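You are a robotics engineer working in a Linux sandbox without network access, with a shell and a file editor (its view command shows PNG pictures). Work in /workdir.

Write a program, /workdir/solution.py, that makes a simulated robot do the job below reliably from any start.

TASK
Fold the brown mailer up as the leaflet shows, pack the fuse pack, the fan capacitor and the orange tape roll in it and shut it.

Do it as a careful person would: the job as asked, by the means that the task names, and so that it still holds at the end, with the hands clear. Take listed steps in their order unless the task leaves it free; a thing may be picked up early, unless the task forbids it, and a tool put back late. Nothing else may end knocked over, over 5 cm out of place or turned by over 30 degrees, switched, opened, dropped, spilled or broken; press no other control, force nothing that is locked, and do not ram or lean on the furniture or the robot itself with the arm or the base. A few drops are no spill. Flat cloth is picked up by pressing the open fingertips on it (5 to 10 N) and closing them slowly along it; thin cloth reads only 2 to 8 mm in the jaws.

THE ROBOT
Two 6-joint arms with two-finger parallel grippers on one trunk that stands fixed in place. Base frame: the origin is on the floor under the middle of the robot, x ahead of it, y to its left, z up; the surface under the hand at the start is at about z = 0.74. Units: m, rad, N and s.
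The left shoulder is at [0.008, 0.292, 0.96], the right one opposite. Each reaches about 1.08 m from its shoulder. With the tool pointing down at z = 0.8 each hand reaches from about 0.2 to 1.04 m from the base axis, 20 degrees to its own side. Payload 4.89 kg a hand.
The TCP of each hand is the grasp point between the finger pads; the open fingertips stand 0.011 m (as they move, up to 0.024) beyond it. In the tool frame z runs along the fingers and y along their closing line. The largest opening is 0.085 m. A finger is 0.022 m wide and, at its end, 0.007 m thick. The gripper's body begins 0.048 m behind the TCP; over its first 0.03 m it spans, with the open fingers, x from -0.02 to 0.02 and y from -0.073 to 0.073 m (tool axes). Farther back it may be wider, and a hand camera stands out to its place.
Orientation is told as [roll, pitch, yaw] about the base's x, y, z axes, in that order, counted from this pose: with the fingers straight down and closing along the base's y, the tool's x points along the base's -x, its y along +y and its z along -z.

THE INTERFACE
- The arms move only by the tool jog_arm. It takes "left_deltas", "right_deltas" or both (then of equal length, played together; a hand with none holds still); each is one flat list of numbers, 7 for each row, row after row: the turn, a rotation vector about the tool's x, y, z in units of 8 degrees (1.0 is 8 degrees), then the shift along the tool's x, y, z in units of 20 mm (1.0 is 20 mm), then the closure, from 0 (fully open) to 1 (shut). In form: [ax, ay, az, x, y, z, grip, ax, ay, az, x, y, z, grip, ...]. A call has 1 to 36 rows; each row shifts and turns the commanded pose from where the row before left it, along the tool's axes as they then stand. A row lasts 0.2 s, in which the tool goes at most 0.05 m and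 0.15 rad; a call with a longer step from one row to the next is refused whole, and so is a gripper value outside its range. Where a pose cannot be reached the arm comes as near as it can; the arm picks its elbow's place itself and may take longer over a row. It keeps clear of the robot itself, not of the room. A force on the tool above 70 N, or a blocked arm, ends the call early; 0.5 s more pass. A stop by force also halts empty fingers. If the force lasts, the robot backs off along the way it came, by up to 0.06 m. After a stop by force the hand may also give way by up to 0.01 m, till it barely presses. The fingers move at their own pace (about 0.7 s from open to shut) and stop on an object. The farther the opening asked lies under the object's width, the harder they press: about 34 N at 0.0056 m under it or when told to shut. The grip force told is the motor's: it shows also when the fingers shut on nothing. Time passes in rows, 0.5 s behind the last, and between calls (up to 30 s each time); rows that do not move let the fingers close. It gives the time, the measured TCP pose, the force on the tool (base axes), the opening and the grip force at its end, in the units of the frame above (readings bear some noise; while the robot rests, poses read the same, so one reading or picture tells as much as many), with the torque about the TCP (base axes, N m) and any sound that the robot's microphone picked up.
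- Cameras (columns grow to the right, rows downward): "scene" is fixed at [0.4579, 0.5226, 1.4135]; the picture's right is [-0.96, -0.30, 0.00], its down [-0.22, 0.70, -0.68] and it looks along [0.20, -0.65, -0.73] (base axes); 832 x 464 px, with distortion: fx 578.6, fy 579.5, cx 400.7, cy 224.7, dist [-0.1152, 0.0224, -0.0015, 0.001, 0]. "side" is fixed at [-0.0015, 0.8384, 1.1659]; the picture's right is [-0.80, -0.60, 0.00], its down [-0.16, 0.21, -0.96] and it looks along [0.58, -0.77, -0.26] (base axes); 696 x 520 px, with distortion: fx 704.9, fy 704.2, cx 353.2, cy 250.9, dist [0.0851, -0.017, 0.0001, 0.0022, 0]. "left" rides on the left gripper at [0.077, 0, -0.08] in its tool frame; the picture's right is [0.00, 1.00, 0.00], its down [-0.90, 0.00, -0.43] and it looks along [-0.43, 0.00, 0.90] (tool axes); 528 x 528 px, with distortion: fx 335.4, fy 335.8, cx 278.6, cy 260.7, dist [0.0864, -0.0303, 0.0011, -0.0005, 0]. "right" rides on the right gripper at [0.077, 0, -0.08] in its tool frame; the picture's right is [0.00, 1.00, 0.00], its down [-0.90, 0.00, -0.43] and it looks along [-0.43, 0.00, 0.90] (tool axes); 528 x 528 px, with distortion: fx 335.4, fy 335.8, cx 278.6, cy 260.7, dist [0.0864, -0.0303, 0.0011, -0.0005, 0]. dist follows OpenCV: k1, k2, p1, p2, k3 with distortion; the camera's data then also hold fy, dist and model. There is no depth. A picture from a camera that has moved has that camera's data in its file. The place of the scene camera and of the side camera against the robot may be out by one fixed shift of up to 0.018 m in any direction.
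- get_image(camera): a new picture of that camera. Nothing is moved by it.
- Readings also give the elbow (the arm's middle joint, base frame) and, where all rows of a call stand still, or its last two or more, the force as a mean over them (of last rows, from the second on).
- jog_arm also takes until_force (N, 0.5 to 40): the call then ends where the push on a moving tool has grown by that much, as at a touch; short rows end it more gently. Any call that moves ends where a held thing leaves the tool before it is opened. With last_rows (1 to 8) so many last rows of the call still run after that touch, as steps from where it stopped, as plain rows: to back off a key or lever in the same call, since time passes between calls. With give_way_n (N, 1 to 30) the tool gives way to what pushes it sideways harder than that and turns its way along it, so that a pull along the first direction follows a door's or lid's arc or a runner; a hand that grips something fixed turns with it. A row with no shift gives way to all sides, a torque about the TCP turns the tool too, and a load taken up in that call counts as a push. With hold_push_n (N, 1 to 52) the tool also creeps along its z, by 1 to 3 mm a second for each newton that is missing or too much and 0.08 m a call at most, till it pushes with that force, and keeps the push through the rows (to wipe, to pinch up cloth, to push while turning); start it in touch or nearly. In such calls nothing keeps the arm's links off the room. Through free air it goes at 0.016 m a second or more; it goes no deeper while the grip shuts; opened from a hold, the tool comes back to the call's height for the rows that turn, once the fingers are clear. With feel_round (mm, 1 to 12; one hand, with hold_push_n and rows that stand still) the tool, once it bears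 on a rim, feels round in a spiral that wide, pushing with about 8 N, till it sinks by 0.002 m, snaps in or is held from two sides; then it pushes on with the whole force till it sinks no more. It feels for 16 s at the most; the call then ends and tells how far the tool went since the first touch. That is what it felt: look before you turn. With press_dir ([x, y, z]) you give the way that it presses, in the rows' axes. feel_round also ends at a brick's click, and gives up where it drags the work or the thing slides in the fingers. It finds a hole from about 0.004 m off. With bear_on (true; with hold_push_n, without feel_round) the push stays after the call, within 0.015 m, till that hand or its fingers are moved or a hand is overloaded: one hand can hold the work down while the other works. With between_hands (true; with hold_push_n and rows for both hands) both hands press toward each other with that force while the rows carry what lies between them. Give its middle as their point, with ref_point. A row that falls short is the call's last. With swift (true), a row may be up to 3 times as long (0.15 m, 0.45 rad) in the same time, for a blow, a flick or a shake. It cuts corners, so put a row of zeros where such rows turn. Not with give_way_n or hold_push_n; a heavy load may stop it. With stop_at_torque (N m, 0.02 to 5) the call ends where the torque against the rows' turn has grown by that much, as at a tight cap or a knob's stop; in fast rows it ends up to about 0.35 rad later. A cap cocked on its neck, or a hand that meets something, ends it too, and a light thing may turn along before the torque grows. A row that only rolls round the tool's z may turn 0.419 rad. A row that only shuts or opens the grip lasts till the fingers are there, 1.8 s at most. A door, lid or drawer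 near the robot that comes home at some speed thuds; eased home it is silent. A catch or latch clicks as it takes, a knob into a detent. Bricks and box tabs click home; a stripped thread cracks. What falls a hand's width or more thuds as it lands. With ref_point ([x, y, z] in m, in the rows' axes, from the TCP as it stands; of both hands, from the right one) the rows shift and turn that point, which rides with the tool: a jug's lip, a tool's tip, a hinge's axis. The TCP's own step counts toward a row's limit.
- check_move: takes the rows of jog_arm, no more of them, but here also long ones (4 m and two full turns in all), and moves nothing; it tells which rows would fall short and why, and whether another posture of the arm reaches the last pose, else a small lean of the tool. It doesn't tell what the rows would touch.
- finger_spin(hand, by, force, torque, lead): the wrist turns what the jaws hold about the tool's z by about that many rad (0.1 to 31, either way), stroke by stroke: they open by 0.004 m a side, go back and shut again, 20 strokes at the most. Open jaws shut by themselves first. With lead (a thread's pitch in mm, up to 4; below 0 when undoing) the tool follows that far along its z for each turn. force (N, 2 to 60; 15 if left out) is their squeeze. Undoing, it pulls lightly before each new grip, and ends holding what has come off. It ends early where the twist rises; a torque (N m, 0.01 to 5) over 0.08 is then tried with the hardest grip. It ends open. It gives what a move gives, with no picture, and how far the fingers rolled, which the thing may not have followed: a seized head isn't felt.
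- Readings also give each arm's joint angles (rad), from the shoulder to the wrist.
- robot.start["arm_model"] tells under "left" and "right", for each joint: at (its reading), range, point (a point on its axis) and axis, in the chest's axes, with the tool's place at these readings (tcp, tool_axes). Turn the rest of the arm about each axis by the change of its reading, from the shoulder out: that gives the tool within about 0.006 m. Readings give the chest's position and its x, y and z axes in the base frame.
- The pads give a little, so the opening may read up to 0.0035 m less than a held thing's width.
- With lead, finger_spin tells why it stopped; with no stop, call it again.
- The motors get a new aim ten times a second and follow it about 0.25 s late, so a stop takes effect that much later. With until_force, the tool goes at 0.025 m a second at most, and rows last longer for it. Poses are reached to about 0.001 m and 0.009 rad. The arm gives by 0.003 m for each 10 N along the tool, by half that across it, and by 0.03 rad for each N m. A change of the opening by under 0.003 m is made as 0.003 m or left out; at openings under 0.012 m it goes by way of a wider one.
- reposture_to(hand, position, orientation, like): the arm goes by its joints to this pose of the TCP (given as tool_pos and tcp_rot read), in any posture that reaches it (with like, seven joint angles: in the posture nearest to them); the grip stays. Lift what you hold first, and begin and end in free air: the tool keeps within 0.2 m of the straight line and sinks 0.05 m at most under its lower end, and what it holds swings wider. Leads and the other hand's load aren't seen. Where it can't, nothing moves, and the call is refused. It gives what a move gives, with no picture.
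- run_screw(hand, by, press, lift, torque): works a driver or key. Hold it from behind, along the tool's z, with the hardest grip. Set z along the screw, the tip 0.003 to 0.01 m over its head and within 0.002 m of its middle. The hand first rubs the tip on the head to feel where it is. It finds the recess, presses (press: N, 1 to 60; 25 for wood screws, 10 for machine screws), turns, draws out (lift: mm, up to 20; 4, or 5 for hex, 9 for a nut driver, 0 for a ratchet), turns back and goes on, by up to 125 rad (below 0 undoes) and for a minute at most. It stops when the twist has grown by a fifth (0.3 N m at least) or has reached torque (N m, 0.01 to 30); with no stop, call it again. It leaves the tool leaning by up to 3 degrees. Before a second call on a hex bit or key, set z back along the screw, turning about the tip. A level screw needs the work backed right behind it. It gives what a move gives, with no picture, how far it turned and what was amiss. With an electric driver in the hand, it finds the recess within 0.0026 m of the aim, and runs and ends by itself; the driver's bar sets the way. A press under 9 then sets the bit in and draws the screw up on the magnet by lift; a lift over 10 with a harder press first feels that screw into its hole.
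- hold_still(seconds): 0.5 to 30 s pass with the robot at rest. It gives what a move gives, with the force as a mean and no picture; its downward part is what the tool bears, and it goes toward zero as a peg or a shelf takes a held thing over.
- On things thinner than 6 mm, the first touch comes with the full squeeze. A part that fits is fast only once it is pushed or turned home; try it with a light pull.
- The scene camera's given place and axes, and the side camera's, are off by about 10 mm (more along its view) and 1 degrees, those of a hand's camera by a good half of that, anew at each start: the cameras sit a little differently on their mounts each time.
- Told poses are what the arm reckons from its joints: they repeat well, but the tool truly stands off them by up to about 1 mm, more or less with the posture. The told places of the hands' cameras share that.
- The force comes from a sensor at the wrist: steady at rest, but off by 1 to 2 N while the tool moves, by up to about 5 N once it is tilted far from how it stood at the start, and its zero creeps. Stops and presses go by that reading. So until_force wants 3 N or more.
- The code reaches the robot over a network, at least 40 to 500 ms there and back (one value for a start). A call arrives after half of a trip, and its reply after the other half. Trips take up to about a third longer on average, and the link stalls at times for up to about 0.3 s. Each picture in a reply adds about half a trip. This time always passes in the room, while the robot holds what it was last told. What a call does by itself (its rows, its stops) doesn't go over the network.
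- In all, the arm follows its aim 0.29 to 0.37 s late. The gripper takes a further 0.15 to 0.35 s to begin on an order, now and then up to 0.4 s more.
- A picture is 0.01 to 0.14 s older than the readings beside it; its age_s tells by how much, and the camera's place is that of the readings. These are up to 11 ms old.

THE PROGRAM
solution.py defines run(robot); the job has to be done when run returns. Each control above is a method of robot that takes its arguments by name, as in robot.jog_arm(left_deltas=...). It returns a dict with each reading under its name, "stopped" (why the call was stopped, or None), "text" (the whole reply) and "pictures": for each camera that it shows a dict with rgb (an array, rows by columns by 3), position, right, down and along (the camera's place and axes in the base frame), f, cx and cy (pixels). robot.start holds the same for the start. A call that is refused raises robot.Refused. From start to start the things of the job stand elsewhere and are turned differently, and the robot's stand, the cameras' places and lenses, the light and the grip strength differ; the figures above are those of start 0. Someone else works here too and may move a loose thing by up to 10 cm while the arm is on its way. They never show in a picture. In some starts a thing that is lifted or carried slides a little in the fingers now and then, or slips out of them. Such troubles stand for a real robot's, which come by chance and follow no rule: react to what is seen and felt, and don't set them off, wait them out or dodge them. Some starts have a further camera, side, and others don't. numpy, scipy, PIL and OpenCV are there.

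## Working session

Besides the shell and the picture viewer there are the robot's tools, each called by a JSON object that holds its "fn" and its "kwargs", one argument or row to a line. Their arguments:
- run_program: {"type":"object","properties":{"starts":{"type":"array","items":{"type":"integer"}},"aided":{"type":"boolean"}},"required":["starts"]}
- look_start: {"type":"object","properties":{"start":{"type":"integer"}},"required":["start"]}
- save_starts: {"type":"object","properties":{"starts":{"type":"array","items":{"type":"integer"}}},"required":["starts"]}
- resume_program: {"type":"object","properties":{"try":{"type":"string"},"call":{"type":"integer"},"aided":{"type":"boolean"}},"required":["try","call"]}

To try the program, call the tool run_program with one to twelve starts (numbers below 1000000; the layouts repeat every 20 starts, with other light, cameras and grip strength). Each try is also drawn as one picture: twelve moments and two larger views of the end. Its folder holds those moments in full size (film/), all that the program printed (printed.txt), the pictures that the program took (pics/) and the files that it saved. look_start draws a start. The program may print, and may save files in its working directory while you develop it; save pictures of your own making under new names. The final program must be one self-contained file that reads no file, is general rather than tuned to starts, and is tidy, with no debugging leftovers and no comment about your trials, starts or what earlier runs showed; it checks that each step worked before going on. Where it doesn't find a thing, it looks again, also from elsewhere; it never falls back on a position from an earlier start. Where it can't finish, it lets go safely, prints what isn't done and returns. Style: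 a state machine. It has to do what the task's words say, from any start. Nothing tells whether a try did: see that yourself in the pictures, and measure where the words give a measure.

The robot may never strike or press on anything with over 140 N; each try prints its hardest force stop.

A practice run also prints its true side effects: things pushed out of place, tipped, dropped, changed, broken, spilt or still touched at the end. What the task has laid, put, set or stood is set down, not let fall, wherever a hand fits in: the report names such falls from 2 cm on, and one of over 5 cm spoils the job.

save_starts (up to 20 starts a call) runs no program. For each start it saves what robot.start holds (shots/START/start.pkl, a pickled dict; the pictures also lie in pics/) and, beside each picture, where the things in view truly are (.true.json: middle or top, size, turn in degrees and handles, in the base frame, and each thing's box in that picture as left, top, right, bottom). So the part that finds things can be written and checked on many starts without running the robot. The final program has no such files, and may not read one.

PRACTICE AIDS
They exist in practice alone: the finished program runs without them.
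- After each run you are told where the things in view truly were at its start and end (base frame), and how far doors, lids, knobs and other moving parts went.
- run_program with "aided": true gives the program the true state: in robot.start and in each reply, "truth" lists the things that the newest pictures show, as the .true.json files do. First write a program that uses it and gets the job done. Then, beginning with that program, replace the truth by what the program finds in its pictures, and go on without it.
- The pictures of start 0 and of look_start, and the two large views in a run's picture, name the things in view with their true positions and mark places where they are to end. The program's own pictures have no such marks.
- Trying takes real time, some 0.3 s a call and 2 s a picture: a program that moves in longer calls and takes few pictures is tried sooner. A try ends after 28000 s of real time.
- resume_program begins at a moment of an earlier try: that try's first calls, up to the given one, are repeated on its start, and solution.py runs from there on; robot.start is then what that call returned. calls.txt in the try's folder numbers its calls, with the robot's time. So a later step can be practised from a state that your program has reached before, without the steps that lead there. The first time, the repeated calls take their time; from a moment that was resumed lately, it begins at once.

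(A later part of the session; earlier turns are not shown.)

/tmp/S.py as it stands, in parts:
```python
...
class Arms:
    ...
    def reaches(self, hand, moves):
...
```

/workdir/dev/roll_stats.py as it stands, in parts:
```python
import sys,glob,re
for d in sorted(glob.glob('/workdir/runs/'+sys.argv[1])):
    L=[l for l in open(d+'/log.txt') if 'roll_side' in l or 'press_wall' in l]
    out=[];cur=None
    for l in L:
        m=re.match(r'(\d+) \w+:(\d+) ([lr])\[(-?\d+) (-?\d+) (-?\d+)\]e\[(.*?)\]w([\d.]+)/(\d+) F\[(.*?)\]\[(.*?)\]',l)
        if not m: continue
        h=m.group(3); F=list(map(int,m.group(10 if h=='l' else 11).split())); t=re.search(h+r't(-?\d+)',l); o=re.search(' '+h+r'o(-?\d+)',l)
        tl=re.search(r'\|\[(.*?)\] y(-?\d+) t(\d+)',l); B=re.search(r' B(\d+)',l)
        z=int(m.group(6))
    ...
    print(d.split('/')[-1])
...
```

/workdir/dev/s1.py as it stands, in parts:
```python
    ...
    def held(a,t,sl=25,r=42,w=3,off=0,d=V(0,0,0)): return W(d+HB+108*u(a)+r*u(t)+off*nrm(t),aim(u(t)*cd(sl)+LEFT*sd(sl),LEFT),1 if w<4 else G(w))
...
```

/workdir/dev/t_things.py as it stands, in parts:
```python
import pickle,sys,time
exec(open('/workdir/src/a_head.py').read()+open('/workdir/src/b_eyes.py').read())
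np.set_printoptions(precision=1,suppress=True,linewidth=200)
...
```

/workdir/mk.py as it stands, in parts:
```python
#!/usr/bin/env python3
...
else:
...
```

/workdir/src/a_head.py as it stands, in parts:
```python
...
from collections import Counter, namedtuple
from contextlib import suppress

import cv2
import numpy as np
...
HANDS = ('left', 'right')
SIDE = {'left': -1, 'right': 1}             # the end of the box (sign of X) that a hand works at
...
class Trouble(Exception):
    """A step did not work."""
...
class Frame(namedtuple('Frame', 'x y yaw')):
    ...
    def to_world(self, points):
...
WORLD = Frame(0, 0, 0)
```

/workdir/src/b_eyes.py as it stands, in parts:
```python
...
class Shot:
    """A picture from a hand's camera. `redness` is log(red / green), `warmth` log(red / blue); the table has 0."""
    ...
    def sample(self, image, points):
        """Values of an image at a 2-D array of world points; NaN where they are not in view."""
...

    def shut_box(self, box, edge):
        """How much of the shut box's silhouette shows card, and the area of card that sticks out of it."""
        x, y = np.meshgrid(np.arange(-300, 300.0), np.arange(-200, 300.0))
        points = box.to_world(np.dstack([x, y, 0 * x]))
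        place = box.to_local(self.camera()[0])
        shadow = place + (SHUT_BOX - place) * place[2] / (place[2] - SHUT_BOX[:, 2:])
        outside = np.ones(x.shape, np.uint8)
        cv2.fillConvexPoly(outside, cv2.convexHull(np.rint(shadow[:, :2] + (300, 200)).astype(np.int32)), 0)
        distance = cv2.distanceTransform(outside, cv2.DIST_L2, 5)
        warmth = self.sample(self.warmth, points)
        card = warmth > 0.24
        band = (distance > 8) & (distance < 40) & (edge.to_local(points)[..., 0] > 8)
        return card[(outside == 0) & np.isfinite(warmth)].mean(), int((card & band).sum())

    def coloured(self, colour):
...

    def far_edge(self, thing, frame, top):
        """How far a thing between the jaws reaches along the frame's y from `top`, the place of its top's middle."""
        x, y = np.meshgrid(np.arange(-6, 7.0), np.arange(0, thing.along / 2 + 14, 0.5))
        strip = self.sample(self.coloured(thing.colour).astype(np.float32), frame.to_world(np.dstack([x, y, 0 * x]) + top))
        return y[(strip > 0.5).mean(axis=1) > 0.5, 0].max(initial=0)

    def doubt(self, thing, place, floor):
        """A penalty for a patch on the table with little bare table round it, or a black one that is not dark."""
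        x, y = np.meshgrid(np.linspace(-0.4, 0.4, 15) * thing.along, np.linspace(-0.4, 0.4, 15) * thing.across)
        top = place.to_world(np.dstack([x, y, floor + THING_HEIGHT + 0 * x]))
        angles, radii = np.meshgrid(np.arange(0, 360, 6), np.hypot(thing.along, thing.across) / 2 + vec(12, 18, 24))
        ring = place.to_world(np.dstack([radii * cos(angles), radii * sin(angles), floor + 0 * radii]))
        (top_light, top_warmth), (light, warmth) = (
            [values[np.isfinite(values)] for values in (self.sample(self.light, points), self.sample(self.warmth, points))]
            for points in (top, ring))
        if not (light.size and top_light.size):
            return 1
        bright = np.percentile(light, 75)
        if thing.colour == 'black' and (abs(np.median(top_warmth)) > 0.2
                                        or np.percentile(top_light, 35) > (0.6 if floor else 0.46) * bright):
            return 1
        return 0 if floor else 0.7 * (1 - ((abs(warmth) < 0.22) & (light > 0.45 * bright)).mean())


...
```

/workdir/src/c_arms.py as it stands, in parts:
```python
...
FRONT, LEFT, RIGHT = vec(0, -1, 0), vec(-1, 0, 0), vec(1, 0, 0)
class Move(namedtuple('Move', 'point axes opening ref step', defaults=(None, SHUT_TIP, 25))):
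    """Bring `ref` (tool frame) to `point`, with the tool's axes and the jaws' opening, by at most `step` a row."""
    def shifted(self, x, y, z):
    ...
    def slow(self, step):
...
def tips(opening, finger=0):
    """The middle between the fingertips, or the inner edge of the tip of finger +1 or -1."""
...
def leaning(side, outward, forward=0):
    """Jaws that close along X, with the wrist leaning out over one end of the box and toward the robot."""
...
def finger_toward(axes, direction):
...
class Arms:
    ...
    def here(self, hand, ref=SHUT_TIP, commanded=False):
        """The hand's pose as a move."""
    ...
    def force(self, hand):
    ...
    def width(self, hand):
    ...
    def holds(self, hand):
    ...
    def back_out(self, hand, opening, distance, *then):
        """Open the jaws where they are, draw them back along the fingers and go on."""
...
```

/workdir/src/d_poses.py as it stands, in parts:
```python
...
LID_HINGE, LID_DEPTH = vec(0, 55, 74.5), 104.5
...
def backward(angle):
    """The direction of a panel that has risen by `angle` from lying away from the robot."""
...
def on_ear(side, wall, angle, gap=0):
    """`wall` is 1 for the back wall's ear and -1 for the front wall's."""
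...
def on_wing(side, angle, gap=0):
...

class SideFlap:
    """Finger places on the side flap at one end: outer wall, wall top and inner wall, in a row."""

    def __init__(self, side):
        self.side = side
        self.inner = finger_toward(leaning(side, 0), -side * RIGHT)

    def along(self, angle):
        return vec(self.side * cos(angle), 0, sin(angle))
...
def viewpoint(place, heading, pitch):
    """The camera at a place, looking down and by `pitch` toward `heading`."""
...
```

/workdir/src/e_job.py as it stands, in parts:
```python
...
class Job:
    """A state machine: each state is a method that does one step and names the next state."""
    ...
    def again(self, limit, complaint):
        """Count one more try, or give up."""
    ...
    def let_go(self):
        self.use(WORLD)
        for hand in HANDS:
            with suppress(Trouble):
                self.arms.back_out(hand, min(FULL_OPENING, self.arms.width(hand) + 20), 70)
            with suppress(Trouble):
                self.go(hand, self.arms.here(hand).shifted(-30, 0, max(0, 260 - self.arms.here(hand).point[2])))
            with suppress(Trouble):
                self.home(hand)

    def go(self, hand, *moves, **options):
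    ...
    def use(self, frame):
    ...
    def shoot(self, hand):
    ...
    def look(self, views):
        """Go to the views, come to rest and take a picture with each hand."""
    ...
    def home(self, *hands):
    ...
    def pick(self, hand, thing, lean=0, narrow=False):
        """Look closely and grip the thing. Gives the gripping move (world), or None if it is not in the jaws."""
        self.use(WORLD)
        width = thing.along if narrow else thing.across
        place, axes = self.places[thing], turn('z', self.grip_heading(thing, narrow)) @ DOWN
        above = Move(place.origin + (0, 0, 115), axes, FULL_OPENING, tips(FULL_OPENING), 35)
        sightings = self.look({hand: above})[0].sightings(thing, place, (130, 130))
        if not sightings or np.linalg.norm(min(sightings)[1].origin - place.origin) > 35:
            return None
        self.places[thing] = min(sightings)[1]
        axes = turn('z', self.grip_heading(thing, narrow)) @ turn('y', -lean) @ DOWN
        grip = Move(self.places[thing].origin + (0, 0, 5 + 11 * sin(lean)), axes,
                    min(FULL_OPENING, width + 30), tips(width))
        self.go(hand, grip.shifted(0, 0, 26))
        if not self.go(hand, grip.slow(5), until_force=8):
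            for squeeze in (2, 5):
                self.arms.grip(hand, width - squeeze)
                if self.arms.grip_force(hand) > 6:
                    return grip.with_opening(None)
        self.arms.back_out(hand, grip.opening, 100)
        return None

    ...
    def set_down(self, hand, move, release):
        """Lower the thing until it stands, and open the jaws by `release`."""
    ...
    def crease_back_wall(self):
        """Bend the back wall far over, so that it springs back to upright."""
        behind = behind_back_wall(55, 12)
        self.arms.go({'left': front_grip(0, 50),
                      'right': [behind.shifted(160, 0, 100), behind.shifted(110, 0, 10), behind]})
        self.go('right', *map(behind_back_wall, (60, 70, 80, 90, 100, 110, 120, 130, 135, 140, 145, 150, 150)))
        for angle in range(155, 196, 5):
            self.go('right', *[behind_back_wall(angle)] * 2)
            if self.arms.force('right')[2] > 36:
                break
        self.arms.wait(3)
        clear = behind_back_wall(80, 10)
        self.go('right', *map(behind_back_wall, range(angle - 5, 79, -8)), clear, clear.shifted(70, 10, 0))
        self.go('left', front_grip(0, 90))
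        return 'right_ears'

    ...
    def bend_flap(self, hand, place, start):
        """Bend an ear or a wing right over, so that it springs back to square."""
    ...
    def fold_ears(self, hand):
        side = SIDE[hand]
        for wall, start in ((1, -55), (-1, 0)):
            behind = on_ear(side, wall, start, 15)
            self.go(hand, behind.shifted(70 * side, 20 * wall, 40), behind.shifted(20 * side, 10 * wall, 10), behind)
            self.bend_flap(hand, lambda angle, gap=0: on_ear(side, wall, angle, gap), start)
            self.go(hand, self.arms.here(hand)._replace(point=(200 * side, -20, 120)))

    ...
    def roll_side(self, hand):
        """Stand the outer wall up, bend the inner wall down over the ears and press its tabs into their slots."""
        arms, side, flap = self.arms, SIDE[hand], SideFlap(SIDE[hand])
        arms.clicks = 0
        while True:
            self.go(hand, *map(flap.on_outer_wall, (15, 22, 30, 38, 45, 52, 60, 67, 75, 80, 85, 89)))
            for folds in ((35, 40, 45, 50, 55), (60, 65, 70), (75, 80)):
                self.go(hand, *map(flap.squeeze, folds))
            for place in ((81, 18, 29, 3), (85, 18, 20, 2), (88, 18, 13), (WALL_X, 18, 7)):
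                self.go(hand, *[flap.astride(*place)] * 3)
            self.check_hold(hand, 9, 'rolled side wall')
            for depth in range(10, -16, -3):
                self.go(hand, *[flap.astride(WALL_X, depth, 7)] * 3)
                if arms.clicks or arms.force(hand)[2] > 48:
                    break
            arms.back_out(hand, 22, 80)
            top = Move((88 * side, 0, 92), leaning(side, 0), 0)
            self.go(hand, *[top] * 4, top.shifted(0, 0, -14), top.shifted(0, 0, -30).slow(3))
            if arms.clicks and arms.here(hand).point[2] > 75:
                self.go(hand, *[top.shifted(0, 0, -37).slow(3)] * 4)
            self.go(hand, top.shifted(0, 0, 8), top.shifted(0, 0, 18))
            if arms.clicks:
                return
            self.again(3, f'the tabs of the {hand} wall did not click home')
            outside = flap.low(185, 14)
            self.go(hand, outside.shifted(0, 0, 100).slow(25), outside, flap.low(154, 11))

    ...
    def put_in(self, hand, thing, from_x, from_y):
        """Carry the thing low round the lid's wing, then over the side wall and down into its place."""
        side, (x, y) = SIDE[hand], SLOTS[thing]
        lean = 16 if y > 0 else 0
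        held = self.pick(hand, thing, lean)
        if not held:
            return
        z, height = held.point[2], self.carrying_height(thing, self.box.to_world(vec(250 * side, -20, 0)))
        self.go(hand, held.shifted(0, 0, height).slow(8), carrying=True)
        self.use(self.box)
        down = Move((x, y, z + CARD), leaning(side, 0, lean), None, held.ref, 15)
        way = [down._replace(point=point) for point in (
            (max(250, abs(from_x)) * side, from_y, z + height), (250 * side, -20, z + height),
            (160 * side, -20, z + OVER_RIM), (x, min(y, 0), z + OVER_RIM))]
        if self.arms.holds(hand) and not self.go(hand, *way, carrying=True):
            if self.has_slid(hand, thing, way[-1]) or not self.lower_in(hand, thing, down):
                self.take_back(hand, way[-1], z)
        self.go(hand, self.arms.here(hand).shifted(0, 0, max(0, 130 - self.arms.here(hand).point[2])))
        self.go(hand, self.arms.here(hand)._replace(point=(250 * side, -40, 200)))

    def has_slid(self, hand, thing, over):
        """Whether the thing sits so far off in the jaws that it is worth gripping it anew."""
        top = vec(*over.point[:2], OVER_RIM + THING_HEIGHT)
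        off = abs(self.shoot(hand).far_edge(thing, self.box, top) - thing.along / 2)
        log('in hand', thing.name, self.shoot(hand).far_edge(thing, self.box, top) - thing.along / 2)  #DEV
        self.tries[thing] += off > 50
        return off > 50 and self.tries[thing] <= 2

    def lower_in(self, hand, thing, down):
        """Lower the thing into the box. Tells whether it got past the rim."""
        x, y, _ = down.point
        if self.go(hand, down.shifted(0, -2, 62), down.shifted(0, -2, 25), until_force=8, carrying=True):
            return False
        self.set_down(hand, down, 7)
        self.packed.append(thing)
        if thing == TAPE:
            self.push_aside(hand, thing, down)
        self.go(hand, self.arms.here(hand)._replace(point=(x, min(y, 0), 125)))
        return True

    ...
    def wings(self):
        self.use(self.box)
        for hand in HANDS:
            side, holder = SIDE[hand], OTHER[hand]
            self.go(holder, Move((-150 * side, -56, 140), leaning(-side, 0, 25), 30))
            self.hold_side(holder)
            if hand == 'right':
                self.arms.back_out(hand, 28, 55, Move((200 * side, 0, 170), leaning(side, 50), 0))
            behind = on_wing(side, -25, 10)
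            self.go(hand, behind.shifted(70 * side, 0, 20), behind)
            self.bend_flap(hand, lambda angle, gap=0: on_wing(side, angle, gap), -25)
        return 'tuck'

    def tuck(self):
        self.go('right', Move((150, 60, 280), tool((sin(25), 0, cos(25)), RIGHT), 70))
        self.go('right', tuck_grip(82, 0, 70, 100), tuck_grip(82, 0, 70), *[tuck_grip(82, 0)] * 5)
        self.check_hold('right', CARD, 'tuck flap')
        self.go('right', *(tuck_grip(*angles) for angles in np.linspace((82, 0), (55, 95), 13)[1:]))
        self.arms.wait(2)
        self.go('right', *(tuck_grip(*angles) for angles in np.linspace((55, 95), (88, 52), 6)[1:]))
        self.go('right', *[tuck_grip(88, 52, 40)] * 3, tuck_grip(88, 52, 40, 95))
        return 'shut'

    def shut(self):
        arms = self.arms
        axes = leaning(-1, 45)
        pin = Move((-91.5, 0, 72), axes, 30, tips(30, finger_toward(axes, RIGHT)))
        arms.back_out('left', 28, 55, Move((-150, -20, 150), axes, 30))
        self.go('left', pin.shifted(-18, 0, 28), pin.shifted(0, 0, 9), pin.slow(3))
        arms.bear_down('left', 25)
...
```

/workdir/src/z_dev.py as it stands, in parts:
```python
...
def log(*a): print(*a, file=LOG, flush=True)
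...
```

```bash
cd /workdir; python3 - <<'E'
p='src/e_job.py'; s=open(p).read()
def rep(a,b):
    global s
    assert s.count(a)==1,(s.count(a),a); s=s.replace(a,b)
rep("range(155, 196, 5)","range(155, 176, 5)"); rep("force('right')[2] > 36","force('right')[2] > 30")
rep("""top.shifted(0, 0, -30).slow(3))
            if arms.clicks and arms.here(hand).point[2] > 75:
                self.go(hand, *[top.shifted(0, 0, -37).slow(3)] * 4)
""","""top.shifted(0, 0, -33).slow(3))
""")
rep("""        self.go(hand, held.shifted(0, 0, height).slow(8), carrying=True)
        self.use(self.box)""","""        seat = self.shoot(hand).far_edge(thing)
        self.go(hand, held.shifted(0, 0, height).slow(8), carrying=True)
        self.use(self.box)""")
rep("self.has_slid(hand, thing, way[-1])","self.has_slid(hand, thing, seat)")
a=s.index("    def has_slid("); b=s.index("    def lower_in(")
s=s[:a]+'''    def has_slid(self, hand, thing, seat):
        """Whether the thing has moved so far in the jaws that it is worth gripping it anew."""
        shift = self.shoot(hand).far_edge(thing) - seat
        log('in hand', thing.name, seat, shift)  #DEV
        self.tries[thing.name] += abs(shift) > 9
        return abs(shift) > 9 and self.tries[thing.name] <= 2

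'''+s[b:]
open(p,'w').write(s)
p='src/b_eyes.py'; s=open(p).read()
a=s.index("    def far_edge("); b=s.index("    def doubt(")
s=s[:a]+'''    def far_edge(self, thing):
        """The row of the picture down to which a thing between the jaws reaches."""
        middle = int(self.picture['cx'])
        strip = self.coloured(thing.colour)[:int(0.9 * len(self.light)), middle - 10:middle + 10]
        return int(np.flatnonzero(strip.mean(axis=1) > 0.5).max(initial=0))

'''+s[b:]
open(p,'w').write(s)
E
grep '^== pack' runs/048_start42/log.txt | cut -c1-40; ls runs/048_start42/state* | tail -3; ./mk.py
```

```text
== pack after call 168 box [560 0 -90] e
== pack after call 201 box [561 0 -90] e
runs/048_start42/state_145.pkl
runs/048_start42/state_168.pkl
runs/048_start42/state_201.pkl
1447 lines
```

{"fn": "run_program", "kwargs": {
  "starts": [62],
  "aided": true
}}

```text
start 62: the program ran to its end; ended at 757 s after 339 calls; force stops 0; side effects: none; picture: runs/049_start62/film.png
truly, at the start (base frame, m): brown mailer middle [0.622, -0.077, 0.741], turned -67.0 degrees; fuse pack middle [0.741, 0.404, 0.749], turned -167.0 degrees; brown mailer inside top [0.626, -0.075, 0.743], turned -67.0 degrees; fan capacitor middle [0.609, -0.319, 0.749], turned 147.0 degrees; orange tape roll middle [0.833, -0.352, 0.749], turned -52.0 degrees; brown mailer left back ear middle [0.66, 0.063, 0.741], turned to 0.0 degrees (shut 90.0, open 0.0); brown mailer left lid wing middle [0.745, 0.093, 0.741], turned to 0.0 degrees (shut 90.0, open 0.0); brown mailer left inner wall middle [0.541, 0.116, 0.741], turned to 0.0 degrees (shut 90.0, open 0.0); brown mailer left wall top middle [0.556, 0.08, 0.741], turned to 0.0 degrees (shut 90.0, open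 0.0); brown mailer left outer wall middle [0.572, 0.043, 0.741], turned to -0.0 degrees (shut 90.0, open 0.0); brown mailer right inner wall middle [0.704, -0.269, 0.741], turned to 0.0 degrees (shut 90.0, open 0.0); brown mailer right wall top middle [0.689, -0.233, 0.741], turned to 0.0 degrees (shut 90.0, open 0.0); brown mailer lid middle [0.788, -0.007, 0.741], turned to -0.0 degrees (shut 90.0, open 0.0); brown mailer back wall middle [0.706, -0.041, 0.741], turned to -0.0 degrees (shut 90.0, open 0.0); brown mailer right front ear middle [0.585, -0.216, 0.741], turned to -0.0 degrees (shut 90.0, open 0.0); brown mailer right outer wall middle [0.673, -0.196, 0.741], turned to -0.0 degrees (shut 90.0, open 0.0)
truly, at the end (base frame, m): brown mailer middle [0.56, 0.001, 0.741], turned -90.0 degrees; fuse pack middle [0.588, 0.008, 0.752], turned -90.0 degrees; brown mailer inside top [0.564, 0.001, 0.743], turned -90.0 degrees; fan capacitor middle [0.535, 0.02, 0.752], turned 90.0 degrees; orange tape roll middle [0.542, -0.044, 0.752], turned -46.0 degrees; brown mailer right wall top middle [0.56, -0.089, 0.814], turned to 91.5 degrees (shut 90.0, open 0.0); brown mailer left wall top middle [0.561, 0.091, 0.814], turned to 92.8 degrees (shut 90.0, open 0.0); brown mailer right lid wing middle [0.562, -0.081, 0.785], turned to 89.2 degrees (shut 90.0, open 0.0); brown mailer left lid wing middle [0.563, 0.083, 0.785], turned to 89.8 degrees (shut 90.0, open 0.0); brown mailer right outer wall middle [0.56, -0.093, 0.778], turned to 89.6 degrees (shut 90.0, open 0.0); brown mailer left outer wall middle [0.561, 0.094, 0.778], turned to 89.6 degrees (shut 90.0, open 0.0); brown mailer right inner wall middle [0.56, -0.085, 0.778], turned to 87.9 degrees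 (shut 90.0, open 0.0); brown mailer left inner wall middle [0.561, 0.087, 0.778], turned to 86.7 degrees (shut 90.0, open 0.0); brown mailer right front ear middle [0.529, -0.089, 0.777], turned to 89.5 degrees (shut 90.0, open 0.0); brown mailer left front ear middle [0.53, 0.091, 0.777], turned to 89.5 degrees (shut 90.0, open 0.0); brown mailer right back ear middle [0.589, -0.089, 0.776], turned to 89.5 degrees (shut 90.0, open 0.0)
truly, parts that move: brown mailer left back ear turns from 90 (shut) to 0 (open) degrees: 0 at the start, -67.9 to 169.1 on the way, 89.6 at the end; brown mailer left lid wing turns from 90 (shut) to 0 (open) degrees: 0 at the start, 0 to 157.9 on the way, 89.8 at the end; brown mailer left inner wall turns from 90 (shut) to 0 (open) degrees: 0 at the start, 0 to 109.8 on the way, 86.7 at the end; brown mailer left wall top turns from 90 (shut) to 0 (open) degrees: 0 at the start, 0 to 99.1 on the way, 92.8 at the end; brown mailer left outer wall turns from 90 (shut) to 0 (open) degrees: -0 at the start, -2.2 to 90.5 on the way, 89.6 at the end; brown mailer right inner wall turns from 90 (shut) to 0 (open) degrees: 0 at the start, 0 to 108.6 on the way, 87.9 at the end; brown mailer right wall top turns from 90 (shut) to 0 (open) degrees: 0 at the start, 0 to 98.5 on the way, 91.5 at the end; brown mailer lid turns from 90 (shut) to 0 (open) degrees: -0 at the start, -38.7 to 91.3 on the way, 91.3 at the end
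The mailer is folded, packed and shut.
```

```bash
cd /workdir; grep -h 'in hand' runs/049*/log.txt; python3 dev/roll_stats.py '049*'; grep -E 'crease_back_wall:' runs/049_start62/log.txt | sed -E 's/^[0-9]+ (\w\w\w)\w+:[0-9]+.*F(\[.*\]\[.*\]) F/\1 \2 F/' | cut -c1-100; ./lg '049*' '^== (pack|wings)' 10 400 | sed -E 's/.*after call ([0-9]+).*true/\1/'; ./lg '049*' 'wings:|bend_flap|tuck:|shut:|hold_side' 38 150 | tail -38
```

```text
in hand orange tape roll 383 1
in hand fuse pack 373 0
in hand fan capacitor 363 -4
049_start62
    r t1 B86: 13>81* T38>94
    l t0 BNone: 11>69 13>69 18>69 24>69 32>69 38>69 3>95* 40>95 T38>94
cre [1 -1 0][-3 2 -1] F50 B64 |[1 -1 2] y0 t0 
cre [-3 -10 2][5 12 8] F52 B140 L-8 rbe-6 |[0 -6 1] y0 t0 
cre [-3 -10 2][9 10 15] F51 B143 L-12 rbe-12 |[0 -6 1] y0 t0 
cre [-3 -10 1][9 10 22] F51 B146 L-17 rbe-19 |[0 -6 1] y0 t0 
cre [-3 -9 1][12 8 30] F51 B149 L-22 rbe-26 |[0 -6 1] y0 t0 
cre [-3 -9 1][12 7 35] F51 B151 L-25 rbe-34 |[0 -6 1] y0 t0 
cre [1 -1 0][-2 2 -1] F50 B90 L-15 rbe-33 |[1 -1 2] y0 t0 
cre [0 0 0][-2 2 -1] F90 B88 L-15 lbe-33 rbe-33 |[0 0 2] y0 t0 
## 049_start62: The mailer is folded, packed and shut.
175 {'fuse': '[-404 181 9]', 'fan ': '[408 124 9]', 'oran': '[352 273 9]'}
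209 {'fuse': '[-404 176 9]', 'fan ': '[408 124 9]', 'oran': '[44 -20 12]'}
229 {'fuse': '[-329 164 9]', 'fan ': '[408 125 9]', 'oran': '[44 -20 12]'}
259 {'fuse': '[-6 26 12]', 'fan ': '[408 125 9]', 'oran': '[44 -20 12]'}
289 {'fuse': '[-7 26 12]', 'fan ': '[-19 -26 12]', 'oran': '[47 -20 12]'}
294 {'fuse': '[-6 26 12]', 'fan ': '[-19 -26 12]', 'oran': '[47 -20 12]'}
135 bend_flap:1099 l[-56 37 25]w0.0/16 F[0 -1 1][1 0 1] B89 lbe169 ro90 rt94 ri87 |[0 0 2] 
137 bend_flap:1102 l[-203 32 52]w0.0/16 F[1 0 0][1 -1 0] F90 B89 ro90 rt94 ri87 |[-1 -1 2] 
140 bend_flap:1099 l[-56 -37 41]e[0 0 -1]w0.0/16 F[-1 2 1][1 -2 1] F90 B89 lfe167 lbe96 ro90 rt94 ri87 |[0 -2 2] y1 
142 bend_flap:1102 l[-203 -32 72]e[0 0 1]w0.0/16 F[1 0 0][1 -1 1] F90 B89 ro90 rt94 ri87 |[0 -1 2] 
295 wings:1307 r[151 -56 140]e[1 0 0]w29.9/0 F[0 0 0][0 -1 1] F90 B89 L-13 lt94 ro90 rt92 ri87 |[1 -2 1] y-1 
296 hold_side:1156 r[90 -16 50]w29.9/0 F[0 0 0][1 -1 1] F90 B89 L-13 lt94 li86 ro90 rt92 ri87 |[1 -2 1] y-1 
297 hold_side:1157 r[90 -16 50]w9.6/19 F[0 0 0][0 -1 1] F90 B89 L-13 lt94 li86 ro90 rt93 ri88 |[0 -2 2] y-1 
298 wings:1312 l[-111 102 121]e[-1 -1 -1]w0.0/16 F[0 0 1][0 -1 1] F90 B89 lt94 ro90 rt93 ri88 |[-1 -2 2] y-1 
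299 bend_flap:1099 l[-40 43 128]w0.0/10 F[0 -1 1][1 0 2] F90 L-18 lt93 lw158 ro90 rt93 ri88 |[0 -1 2] y-1 
301 bend_flap:1102 l[-199 31 160]e[0 0 1]w0.0/17 F[0 0 1][1 -1 1] F90 B89 L-16 lt93 lw90 ro90 rt93 ri88 |[0 -2 2] y-1 
302 wings:1307 l[-150 -56 140]w29.9/0 F[0 -1 0][0 -1 2] F90 B89 L-16 lt93 lw90 ro90 rt93 ri88 |[0 -2 2] y-1 
303 hold_side:1156 l[-90 -16 50]w29.9/0 F[1 -1 1][1 -1 1] lo90 lt93 li86 lw90 ro90 rt93 ri88 |[0 -2 2] y-1 
304 hold_side:1157 l[-90 -16 50]w9.6/19 F[-1 -2 1][2 -1 1] lo90 lt94 li87 lw90 ro90 rt93 ri88 |[0 -2 2] y-1 
305 wings:1310 r[200 0 170]w0.0/16 F[0 -1 0][-2 0 0] F90 B89 L-16 lo90 lt94 li87 lw90 rt92 |[1 -2 2] 
306 wings:1312 r[111 103 122]w0.0/16 F[1 -1 0][-2 1 0] F90 B89 lo90 lt94 li87 lw90 rt92 |[1 -1 2] 
307 bend_flap:1099 r[40 42 128]e[0 -1 0]w0.0/16 F[0 -1 0][-1 -1 2] F90 L-17 lo90 lt94 li87 lw90 rt92 rw157 |[0 -1 2] 
309 bend_flap:1102 r[199 31 160]e[-1 0 0]w0.0/16 F[0 -1 1][-2 1 0] F90 B89 L-16 lo90 lt94 li87 lw90 rt92 rw89 |[0 -1 2] 
311 tuck:1317 r[150 61 279]e[0 1 -1]w70.5/0 F[0 -1 0][-1 0 0] F90 B89 L-16 lo90 lt94 li87 lw90 rt92 ri88 |[0 -1 2] 
312 tuck:1318 r[15 73 208]w2.9/14 F[1 -1 0][0 0 0] F90 B90 L-9 lo90 lt94 li87 lw90 rw89 |[0 -2 2] 
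313 tuck:1320 r[15 89 177]e[0 0 2]w2.9/15 F[2 1 0][-1 -2 7] F90 B86 L-30 T93 lo90 lt94 li87 lw90 rw89 |[1 -1 2] 
315 tuck:1322 r[16 35 198]e[1 0 0]w3.1/15 F[1 -1 0][-1 0 4] F90 B91 L-5 T55 lo90 lt94 li87 lw90 rw89 |[0 -2 2] 
316 tuck:1323 r[15 -14 240]w40.0/0 F[0 -1 0][0 -1 2] F90 B91 L-10 T51 lo90 lt94 li87 lw90 rw89 |[0 -2 2] 
318 shut:1330 l[-150 -20 150]w30.7/0 F[0 0 1][0 -1 2] F90 L-10 T51 lo90 lt93 li87 lw90 rt92 rw89 |[0 -2 1] 
319 shut:1331 l[-92 0 74]e[0 0 2]w32.0/3 F[0 -2 8][-1 -1 2] F90 B91 L-10 T51 lo90 lt93 li87 lw90 rw89 |[0 -2 1] 
320 shut:1332 l[-102 0 62]e[0 0 6]w33.3/7 F[0 -4 18][0 -1 2] F90 B91 L-10 T51 lo90 lt93 li87 lw90 rw89 |[0 -2 1] 
321 shut:1332 l[-102 0 62]e[-1 1 7]w34.1/8 F[0 0 21][0 -1 2] F90 B91 L-10 T51 lo90 lt93 li87 lw90 rw89 |[0 -2 1] 
322 shut:1334 r[45 109 140]e[0 -1 0]w0.0/16 F[0 0 21][-2 2 -1] F90 B91 L-10 T51 lo90 lt93 li87 lw90 rw89 |[0 -2 1] 
323 shut:1335 r[19 1 137]w0.0/17 F[0 0 21][-1 1 2] B91 L43 T51 lo90 lt93 li87 lw90 rt92 rw89 |[0 -2 1] y-1 
324 shut:1336 r[19 35 199]e[0 -1 0]w0.0/16 F[0 -1 21][-2 1 0] F90 B91 L20 T51 lo90 lt93 li87 lw90 rw89 |[0 -2 1] y-1 
325 shut:1338 r[0 -21 145]w62.9/1 F[0 0 20][0 1 2] F90 L34 T58 lo90 lt93 li87 lw90 rt92 rw89 |[0 -2 1] y-1 
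326 shut:1341 r[0 -24 128]w55.1/0 F[0 0 21][0 -1 2] F90 L44 T80 lo90 lt93 li87 lw90 rt92 rw89 |[0 -2 1] y-1 
327 shut:1341 r[0 -18 124]e[0 0 1]w44.7/1 F[0 0 21][-1 -4 4] F90 L45 T104 lo90 lt93 li87 lw90 rt92 rw89 |[0 -2 1] y-1 
328 shut:1341 r[1 -15 122]e[1 0 1]w39.5/1 F[0 0 21][0 -4 4] F90 L46 T117 lo90 lt93 li87 lw90 rt92 rw89 |[0 -2 1] y-1 
329 shut:1341 r[0 -26 94]e[0 0 1]w40.0/1 F[0 0 21][-1 -4 4] F90 L64 T117 lo90 lt93 li87 lw90 rt92 rw89 |[0 -2 1] 
330 shut:1343 r[0 -27 73]e[0 1 0]w39.3/0 F[0 0 21][0 1 3] F89 L91 T89 lo90 lt93 li87 lw90 rt92 rw89 |[0 -2 1] 
332 shut:1346 r[1 -46 130]e[1 0 -1]w38.7/0 F[0 0 21][1 0 0] F89 B91 L91 T88 lo90 lt93 li87 lw90 rt92 |[0 -2 1] y-1 
333 shut:1347 l[-162 0 152]w29.9/0 F[0 0 0][0 0 0] F89 B91 L91 T88 lt93 lw90 rt92 ri88 rw89 |[0 -2 1] 
334 shut:1348 l[480 380 280]w85.3/0 r[480 -380 281]e[0 0 1]w85.3/0 F[0 0 0][-1 0 0] lo90 lt93 li87 lw90 ro90 rt92 ri88 rw89 |[0 -2 1] 
```

View /workdir/runs/049_start62/film.png

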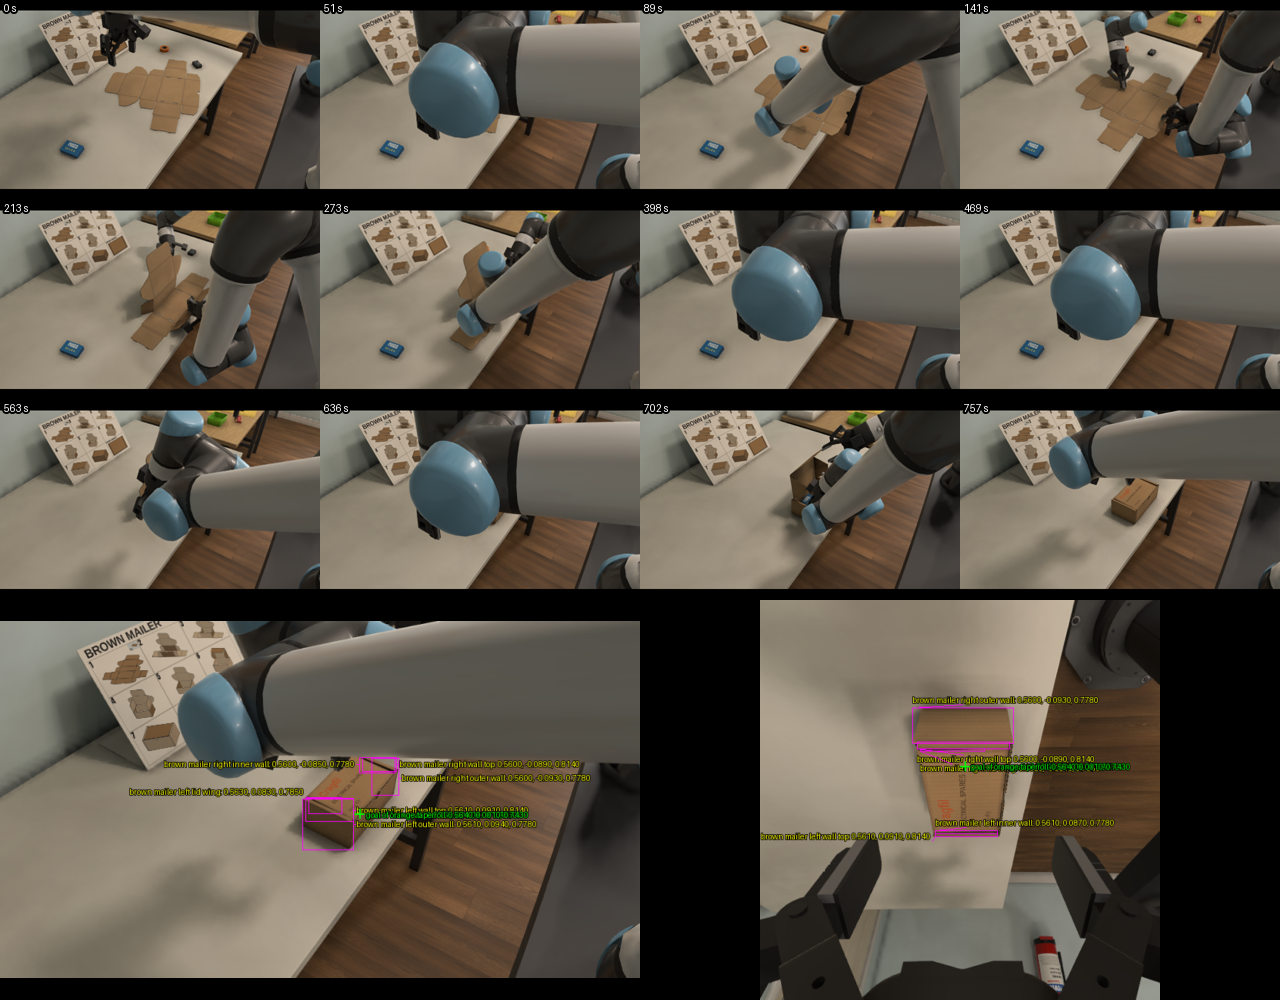

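```bash
cd /workdir; python3 - <<'E'
p='src/e_job.py'; s=open(p).read()
def rep(a,b):
    global s
    assert s.count(a)==1,(s.count(a),a); s=s.replace(a,b)
rep("""        self.use(WORLD)
        for hand in HANDS:
            with suppress(Trouble):
                self.arms.back_out""","""        \"\"\"Set down whatever is carried, release the card and take the hands away.\"\"\"
        self.use(WORLD)
        for hand in HANDS:
            with suppress(Trouble):
                if self.arms.holds(hand) and self.arms.width(hand) > 20:
                    self.set_down(hand, self.arms.here(hand).shifted(0, 0, -self.arms.here(hand).point[2]), 0)
            with suppress(Trouble):
                self.arms.back_out""")
rep("""            behind = on_wing(side, -25, 10)
            self.go(hand, behind.shifted(70 * side, 0, 20), behind)
            self.bend_flap(hand, lambda angle, gap=0: on_wing(side, angle, gap), -25)
        return 'tuck'
""","""            self.fold_wing(hand)
        return 'tuck'

    def fold_wing(self, hand):
        side = SIDE[hand]
        behind, view = on_wing(side, -25, 10), viewpoint((170 * side, -30, 380), 90, 12)
        while True:
            self.go(hand, behind._replace(point=(220 * side, 40, 200)), behind.shifted(70 * side, 0, 20), behind)
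            self.bend_flap(hand, partial(on_wing, side), -25)
            self.go(hand, view.shifted(80 * side, -20, -20))
            share = self.look({hand: view})[0].card_share(self.box.to_world(flat_wing(side)))
            log('wing', share)  #DEV
            if not share > 0.6:
                return
            self.again(2, f'the {hand} wing did not stay folded')
""")
rep("self.bend_flap(hand, lambda angle, gap=0: on_ear(side, wall, angle, gap), start)","self.bend_flap(hand, partial(on_ear, side, wall), start)")
rep("""            return None
        raise Trouble('the lid is not shut')""","""            return None
        self.again(1, 'the lid is not shut')
        self.home(*HANDS)
        self.use(self.box)
        return 'shut'""")
rep("""        return 'shut'

    def shut(self):
        arms = self.arms
        axes = leaning(-1, 45)
        pin = Move((-91.5, 0, 72), axes, 30, tips(30, finger_toward(axes, RIGHT)))
        arms.back_out('left', 28, 55, Move((-150, -20, 150), axes, 30))
        self.go('left', pin.shifted(-18, 0, 28)""","""        self.arms.back_out('left', 28, 55)
        return 'shut'

    def shut(self):
        \"\"\"The left hand pins the box; the right one brings the lid over and steers the tuck flap in.\"\"\"
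        arms = self.arms
        axes = leaning(-1, 45)
        pin = Move((-91.5, 0, 72), axes, 30, tips(30, finger_toward(axes, RIGHT)))
        self.go('left', Move((-150, -20, 150), axes, 30), pin.shifted(-18, 0, 28)""")
open(p,'w').write(s)
p='src/a_head.py'; s=open(p).read()
rep("from contextlib import suppress\n","from contextlib import suppress\nfrom functools import partial\n")
open(p,'w').write(s)
p='src/d_poses.py'; s=open(p).read()
rep("""class SideFlap:""","""def flat_wing(side):
    \"\"\"Points on a wing that has not been folded.\"\"\"
    return np.array([[LID_HINGE + side * x * RIGHT + height * backward(77) for x in range(110, 136, 3)]
                     for height in range(45, 70, 3)])


class SideFlap:""")
open(p,'w').write(s)
p='src/b_eyes.py'; s=open(p).read()
rep("""    def shut_box(self""","""    def card_share(self, points):
        return (self.sample(self.warmth, points) > 0.24).mean()

    def shut_box(self""")
open(p,'w').write(s)
E
cat > dev/x_wing.py <<'E'

_fw = Job.fold_wing
def fw(j, hand):
    side = SIDE[hand]; view = viewpoint((170 * side, -30, 380), 90, 12)
    j.go(hand, view.shifted(80 * side, -20, -20)); log('wing before', j.look({hand: view})[0].card_share(j.box.to_world(flat_wing(side))))
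    _fw(j, hand)
Job.fold_wing = fw
_sb = Shot.shut_box; CNT = [0]
def sb(s, *a):
    CNT[0] += 1; r = _sb(s, *a); log('real', r); return (0, 0) if CNT[0] == 1 else r
Shot.shut_box = sb
E
./mk.py resume=049_start62:294 extra=dev/x_wing.py
```

```text
1487 lines
```

{"fn": "resume_program", "kwargs": {
  "try": "runs/049_start62",
  "call": 294,
  "aided": true
}}

```text
start 62: the program ran to its end; ended at 833 s after 79 calls; force stops 0; side effects: none; picture: runs/050_start62/film.png
truly, at the start (base frame, m): brown mailer middle [0.622, -0.077, 0.741], turned -67.0 degrees; fuse pack middle [0.741, 0.404, 0.749], turned -167.0 degrees; brown mailer inside top [0.626, -0.075, 0.743], turned -67.0 degrees; fan capacitor middle [0.609, -0.319, 0.749], turned 147.0 degrees; orange tape roll middle [0.833, -0.352, 0.749], turned -52.0 degrees; brown mailer left back ear middle [0.66, 0.063, 0.741], turned to 0.0 degrees (shut 90.0, open 0.0); brown mailer left lid wing middle [0.745, 0.093, 0.741], turned to 0.0 degrees (shut 90.0, open 0.0); brown mailer left inner wall middle [0.541, 0.116, 0.741], turned to 0.0 degrees (shut 90.0, open 0.0); brown mailer left wall top middle [0.556, 0.08, 0.741], turned to 0.0 degrees (shut 90.0, open 0.0); brown mailer left outer wall middle [0.572, 0.043, 0.741], turned to -0.0 degrees (shut 90.0, open 0.0); brown mailer right inner wall middle [0.704, -0.269, 0.741], turned to 0.0 degrees (shut 90.0, open 0.0); brown mailer right wall top middle [0.689, -0.233, 0.741], turned to 0.0 degrees (shut 90.0, open 0.0); brown mailer lid middle [0.788, -0.007, 0.741], turned to -0.0 degrees (shut 90.0, open 0.0); brown mailer back wall middle [0.706, -0.041, 0.741], turned to -0.0 degrees (shut 90.0, open 0.0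); brown mailer right front ear middle [0.585, -0.216, 0.741], turned to -0.0 degrees (shut 90.0, open 0.0); brown mailer right outer wall middle [0.673, -0.196, 0.741], turned to -0.0 degrees (shut 90.0, open 0.0)
truly, at the end (base frame, m): brown mailer middle [0.562, -0.001, 0.741], turned -91.0 degrees; fuse pack middle [0.59, 0.007, 0.752], turned -91.0 degrees; brown mailer inside top [0.566, -0.001, 0.743], turned -91.0 degrees; fan capacitor middle [0.536, 0.019, 0.752], turned 90.0 degrees; orange tape roll middle [0.544, -0.046, 0.752], turned -46.0 degrees; brown mailer right wall top middle [0.561, -0.091, 0.814], turned to 91.3 degrees (shut 90.0, open 0.0); brown mailer left wall top middle [0.563, 0.09, 0.814], turned to 92.6 degrees (shut 90.0, open 0.0); brown mailer right lid wing middle [0.563, -0.083, 0.785], turned to 89.2 degrees (shut 90.0, open 0.0); brown mailer left lid wing middle [0.565, 0.082, 0.785], turned to 89.2 degrees (shut 90.0, open 0.0); brown mailer right outer wall middle [0.561, -0.094, 0.778], turned to 89.6 degrees (shut 90.0, open 0.0); brown mailer left outer wall middle [0.563, 0.093, 0.778], turned to 89.6 degrees (shut 90.0, open 0.0); brown mailer right inner wall middle [0.561, -0.087, 0.778], turned to 88.1 degrees (shut 90.0, open 0.0); brown mailer left inner wall middle [0.563, 0.086, 0.778], turned to 86.8 degrees (shut 90.0, open 0.0); brown mailer right front ear middle [0.531, -0.09, 0.777], turned to 89.6 degrees (shut 90.0, open 0.0); brown mailer left front ear middle [0.532, 0.09, 0.777], turned to 89.5 degrees (shut 90.0, open 0.0); brown mailer right back ear middle [0.59, -0.091, 0.776], turned to 89.5 degrees (shut 90.0, open 0.0)
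truly, parts that move: brown mailer left back ear turns from 90 (shut) to 0 (open) degrees: 0 at the start, -67.9 to 169.1 on the way, 90 at the end; brown mailer left lid wing turns from 90 (shut) to 0 (open) degrees: 0 at the start, 0 to 154.2 on the way, 89.2 at the end; brown mailer left inner wall turns from 90 (shut) to 0 (open) degrees: 0 at the start, 0 to 109.8 on the way, 86.8 at the end; brown mailer left wall top turns from 90 (shut) to 0 (open) degrees: 0 at the start, 0 to 99.1 on the way, 92.6 at the end; brown mailer left outer wall turns from 90 (shut) to 0 (open) degrees: -0 at the start, -2.2 to 90.5 on the way, 89.6 at the end; brown mailer right inner wall turns from 90 (shut) to 0 (open) degrees: 0 at the start, 0 to 108.6 on the way, 88.1 at the end; brown mailer right wall top turns from 90 (shut) to 0 (open) degrees: 0 at the start, 0 to 98.5 on the way, 91.3 at the end; brown mailer lid turns from 90 (shut) to 0 (open) degrees: -0 at the start, -38.7 to 91.4 on the way, 91.4 at the end
The mailer is folded, packed and shut.
```

```bash
cd /workdir; ./lg '050*' 'wing|real|lid|shut:|TROUBLE' 50 140 | cut -c1-140 | grep -vE '^== '
```

```text
## 050_start62: The mailer is folded, packed and shut.
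306 fold_wing:1335 l[-171 -30 380]e[-1 0 0]w85.3/0 F[0 0 0][1 -1 1] F90 B89 L-17 li86 lw88 ro90 rt92 ri88 |[0 -1 2] y-1 
wing 0.0
308 wings:1321 l[-150 -56 141]e[0 0 1]w29.9/0 F[0 -1 0][0 0 2] F90 B89 L-17 lt93 lw88 ro90 rt92 ri88 |[0 -1 2] y-1 
311 wings:1324 r[199 0 170]e[-1 0 0]w0.0/16 F[0 -1 0][-2 0 0] F90 B89 L-17 lo90 lt94 li87 lw88 rt91 |[1 0 2] y-1 
wing before 0.4567901234567901
315 fold_wing:1332 r[110 103 122]e[-1 0 0]w0.0/16 F[1 -2 1][-2 0 0] F90 B89 lo90 lt94 li87 lw88 rt91 |[2 -1 2] y-1 
319 fold_wing:1334 r[251 -49 360]e[1 1 0]w85.3/0 F[0 -1 0][-1 0 0] F90 B89 L-16 lo90 lt94 li87 lw88 rt91 ri88 |[1 0 2] 
320 fold_wing:1335 r[171 -30 380]e[1 0 0]w85.3/0 F[0 -1 0][-1 0 -1] F90 B89 L-16 lo90 lt94 li87 lw88 ri88 rw89 |[1 0 2] y-1 
wing 0.0
331 shut:1357 l[-91 1 74]e[0 1 2]w31.7/2 F[-1 -1 6][-1 -1 2] F90 B91 L-10 T52 lo90 lt93 li87 lw88 rw88 |[2 0 1] y-1 
332 shut:1358 l[-101 1 62]e[1 1 6]w33.3/7 F[0 -4 18][-1 -1 2] F90 B91 L-10 T52 lo90 lt93 li87 lw88 rw88 |[2 0 1] y-1 
333 shut:1358 l[-101 1 61]e[1 2 7]w34.1/8 F[0 0 21][0 -1 2] F90 B91 L-10 T52 lo90 lt93 li87 lw88 rw88 |[2 0 1] y-1 
334 shut:1360 r[46 109 140]e[1 0 0]w0.0/16 F[0 0 21][-3 2 -1] F90 B91 L-10 T52 lo90 lt93 li87 lw88 rw88 |[2 0 1] y-1 
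335 shut:1361 r[19 1 138]e[0 0 1]w0.0/16 F[0 0 21][-1 2 2] B91 L44 T51 lo90 lt93 li87 lw88 rt91 rw88 |[2 0 1] y-1 
336 shut:1362 r[19 36 200]w0.0/16 F[0 0 21][-1 0 0] F90 B91 L20 T51 lo90 lt93 li87 lw88 rw88 |[2 0 1] y-1 
337 shut:1364 r[0 -20 145]e[0 0 1]w62.9/1 F[0 0 20][-2 1 2] F90 L35 T56 lo90 lt93 li87 lw88 rt91 rw88 |[2 0 1] y-1 
338 shut:1367 r[0 -24 128]e[0 -1 0]w53.6/1 F[0 0 21][0 -1 3] F90 L44 T78 lo90 lt93 li87 lw88 rt91 rw88 |[2 0 1] y-1 
339 shut:1367 r[0 -18 124]e[0 0 1]w45.2/2 F[0 0 20][0 -4 4] F90 L46 T103 lo90 lt93 li87 lw88 rt91 rw88 |[2 0 1] y-1 
340 shut:1367 r[0 -15 122]e[0 0 1]w39.3/2 F[0 0 20][1 -4 5] F90 L46 T115 lo90 lt93 li87 lw88 rt91 rw88 |[2 0 1] y-1 
341 shut:1367 r[0 -27 94]e[0 0 1]w39.5/1 F[0 0 21][1 -4 5] F90 L64 T116 lo90 lt93 li87 lw89 rt91 rw89 |[2 0 1] y-1 
342 shut:1369 r[0 -27 73]e[0 1 0]w38.7/1 F[0 0 21][0 0 2] F89 L91 T88 lo90 lt93 li87 lw89 rt91 rw89 |[2 0 1] y-1 
344 shut:1372 r[-1 -46 131]e[0 0 -1]w38.5/0 F[0 0 21][0 0 0] F89 B91 L91 T88 lo90 lt93 li87 lw89 rt91 |[2 0 1] y-1 
345 shut:1373 l[-161 1 152]w29.9/0 F[0 0 0][0 0 0] F89 B91 L91 T88 lt93 li87 lw89 rt91 rw89 |[2 0 1] y-1 
346 shut:1374 l[480 379 281]e[0 -1 1]w84.8/0 r[480 -380 280]w85.3/0 F[0 0 0][-1 1 0] lo90 lt93 li87 lw89 ro90 rt91 ri88 rw89 |[2 0 1] y-1 
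348 check_lid:1382 l[555 262 299]e[0 1 -1]w84.8/0 r[551 -259 300]e[1 0 0]w85.3/0 F[1 0 0][0 1 0] lo90 lt93 li87 lw89 ro90 rt91 ri88 rw89 |[2
real (np.float64(0.9186895857936404), 0)
real (np.float64(0.9234624940068866), 0)
lid [(0, 0), (np.float64(0.9234624940068866), 0)]
351 check_lid:1387 l[479 379 280]e[-1 -1 0]w84.8/0 r[480 -380 280]w85.3/0 F[0 0 0][0 0 0] lo90 lt93 li87 lw89 ro90 rt91 ri88 rw89 |[2 0 1] y
353 shut:1357 l[-92 1 74]e[0 1 2]w31.2/2 F[0 -2 8][0 0 0] F89 B91 L91 T88 lo90 lt93 li87 lw89 rw89 |[2 0 1] y-1 
354 shut:1358 l[-102 1 62]e[0 1 5]w32.8/6 F[0 -1 16][0 -1 0] F89 B91 L91 T88 lo90 lt93 li87 lw89 rw89 |[2 0 1] y-1 
355 shut:1358 l[-103 1 61]e[-1 2 7]w33.5/8 F[1 -1 20][0 -1 0] F89 B91 L91 T88 lo90 lt93 li87 lw89 rw89 |[2 0 1] y-1 
356 shut:1360 r[45 109 141]w0.0/16 F[1 -3 21][-3 2 0] F89 B91 L91 T88 lo90 lt93 li87 lw89 rt91 |[2 0 1] y-1 
357 shut:1361 r[19 1 137]w0.0/16 F[0 -2 21][-1 1 0] B91 L91 lo90 lt93 li87 lw89 rt91 ri88 rw89 |[2 0 1] y-1 
358 shut:1362 r[19 36 199]w0.0/16 F[0 -2 21][-2 0 0] F89 B91 L91 T88 lo90 lt93 li87 lw89 rt91 |[2 0 1] y-1 
359 shut:1364 r[0 -20 144]w62.4/0 F[0 -2 21][0 1 0] F89 B91 L91 T88 lo90 lt93 li87 lw89 rt91 |[2 0 1] y-1 
360 shut:1367 r[0 -23 129]w53.6/0 F[0 -2 21][1 0 0] F89 B91 L91 T88 lo90 lt93 li87 lw89 rt91 |[2 0 1] y-1 
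361 shut:1367 r[0 -17 123]e[0 1 0]w43.7/0 F[0 -2 21][0 -1 1] F89 B91 L91 T88 lo90 lt93 li87 lw89 rt91 |[2 0 1] y-1 
362 shut:1367 r[0 -14 121]w38.7/0 F[0 -2 21][1 -1 2] F89 B91 L91 T88 lo90 lt93 li87 lw89 rt91 |[2 0 1] y-1 
363 shut:1367 r[-1 -27 93]e[-1 0 0]w38.7/0 F[0 -2 21][1 -1 2] F89 L91 T88 lo90 lt93 li87 lw89 rt91 rw89 |[2 0 1] y-1 
364 shut:1369 r[0 -27 73]w38.7/0 F[0 -2 21][0 0 2] F89 L91 T88 lo90 lt93 li87 lw89 rt91 rw89 |[2 0 1] y-1 
366 shut:1372 r[0 -47 131]e[0 -1 0]w38.7/0 F[0 -2 21][1 0 1] F89 B91 L91 T88 lo90 lt93 li87 lw89 rt91 |[2 0 1] y-1 
367 shut:1373 l[-163 1 151]e[-1 0 0]w30.4/0 F[1 0 0][0 0 1] F89 L91 T88 lt93 li87 lw89 rt91 ri88 rw89 |[2 0 1] y-1 
368 shut:1374 l[481 380 280]e[1 0 0]w85.3/0 r[480 -380 280]w85.3/0 F[0 0 0][0 0 0] lo90 lt93 li87 lw89 ro90 rt91 ri88 rw89 |[2 0 1] y-1 
370 check_lid:1382 l[555 261 300]e[1 0 0]w85.3/0 r[550 -258 301]e[0 1 1]w85.3/0 F[0 0 0][0 0 0] lo90 lt93 li87 lw89 ro90 rt91 ri88 rw89 |[2 
real (np.float64(0.9206526745180604), 0)
real (np.float64(0.9221766987752256), 0)
lid [(np.float64(0.9206526745180604), 0), (np.float64(0.9221766987752256), 0)]
```

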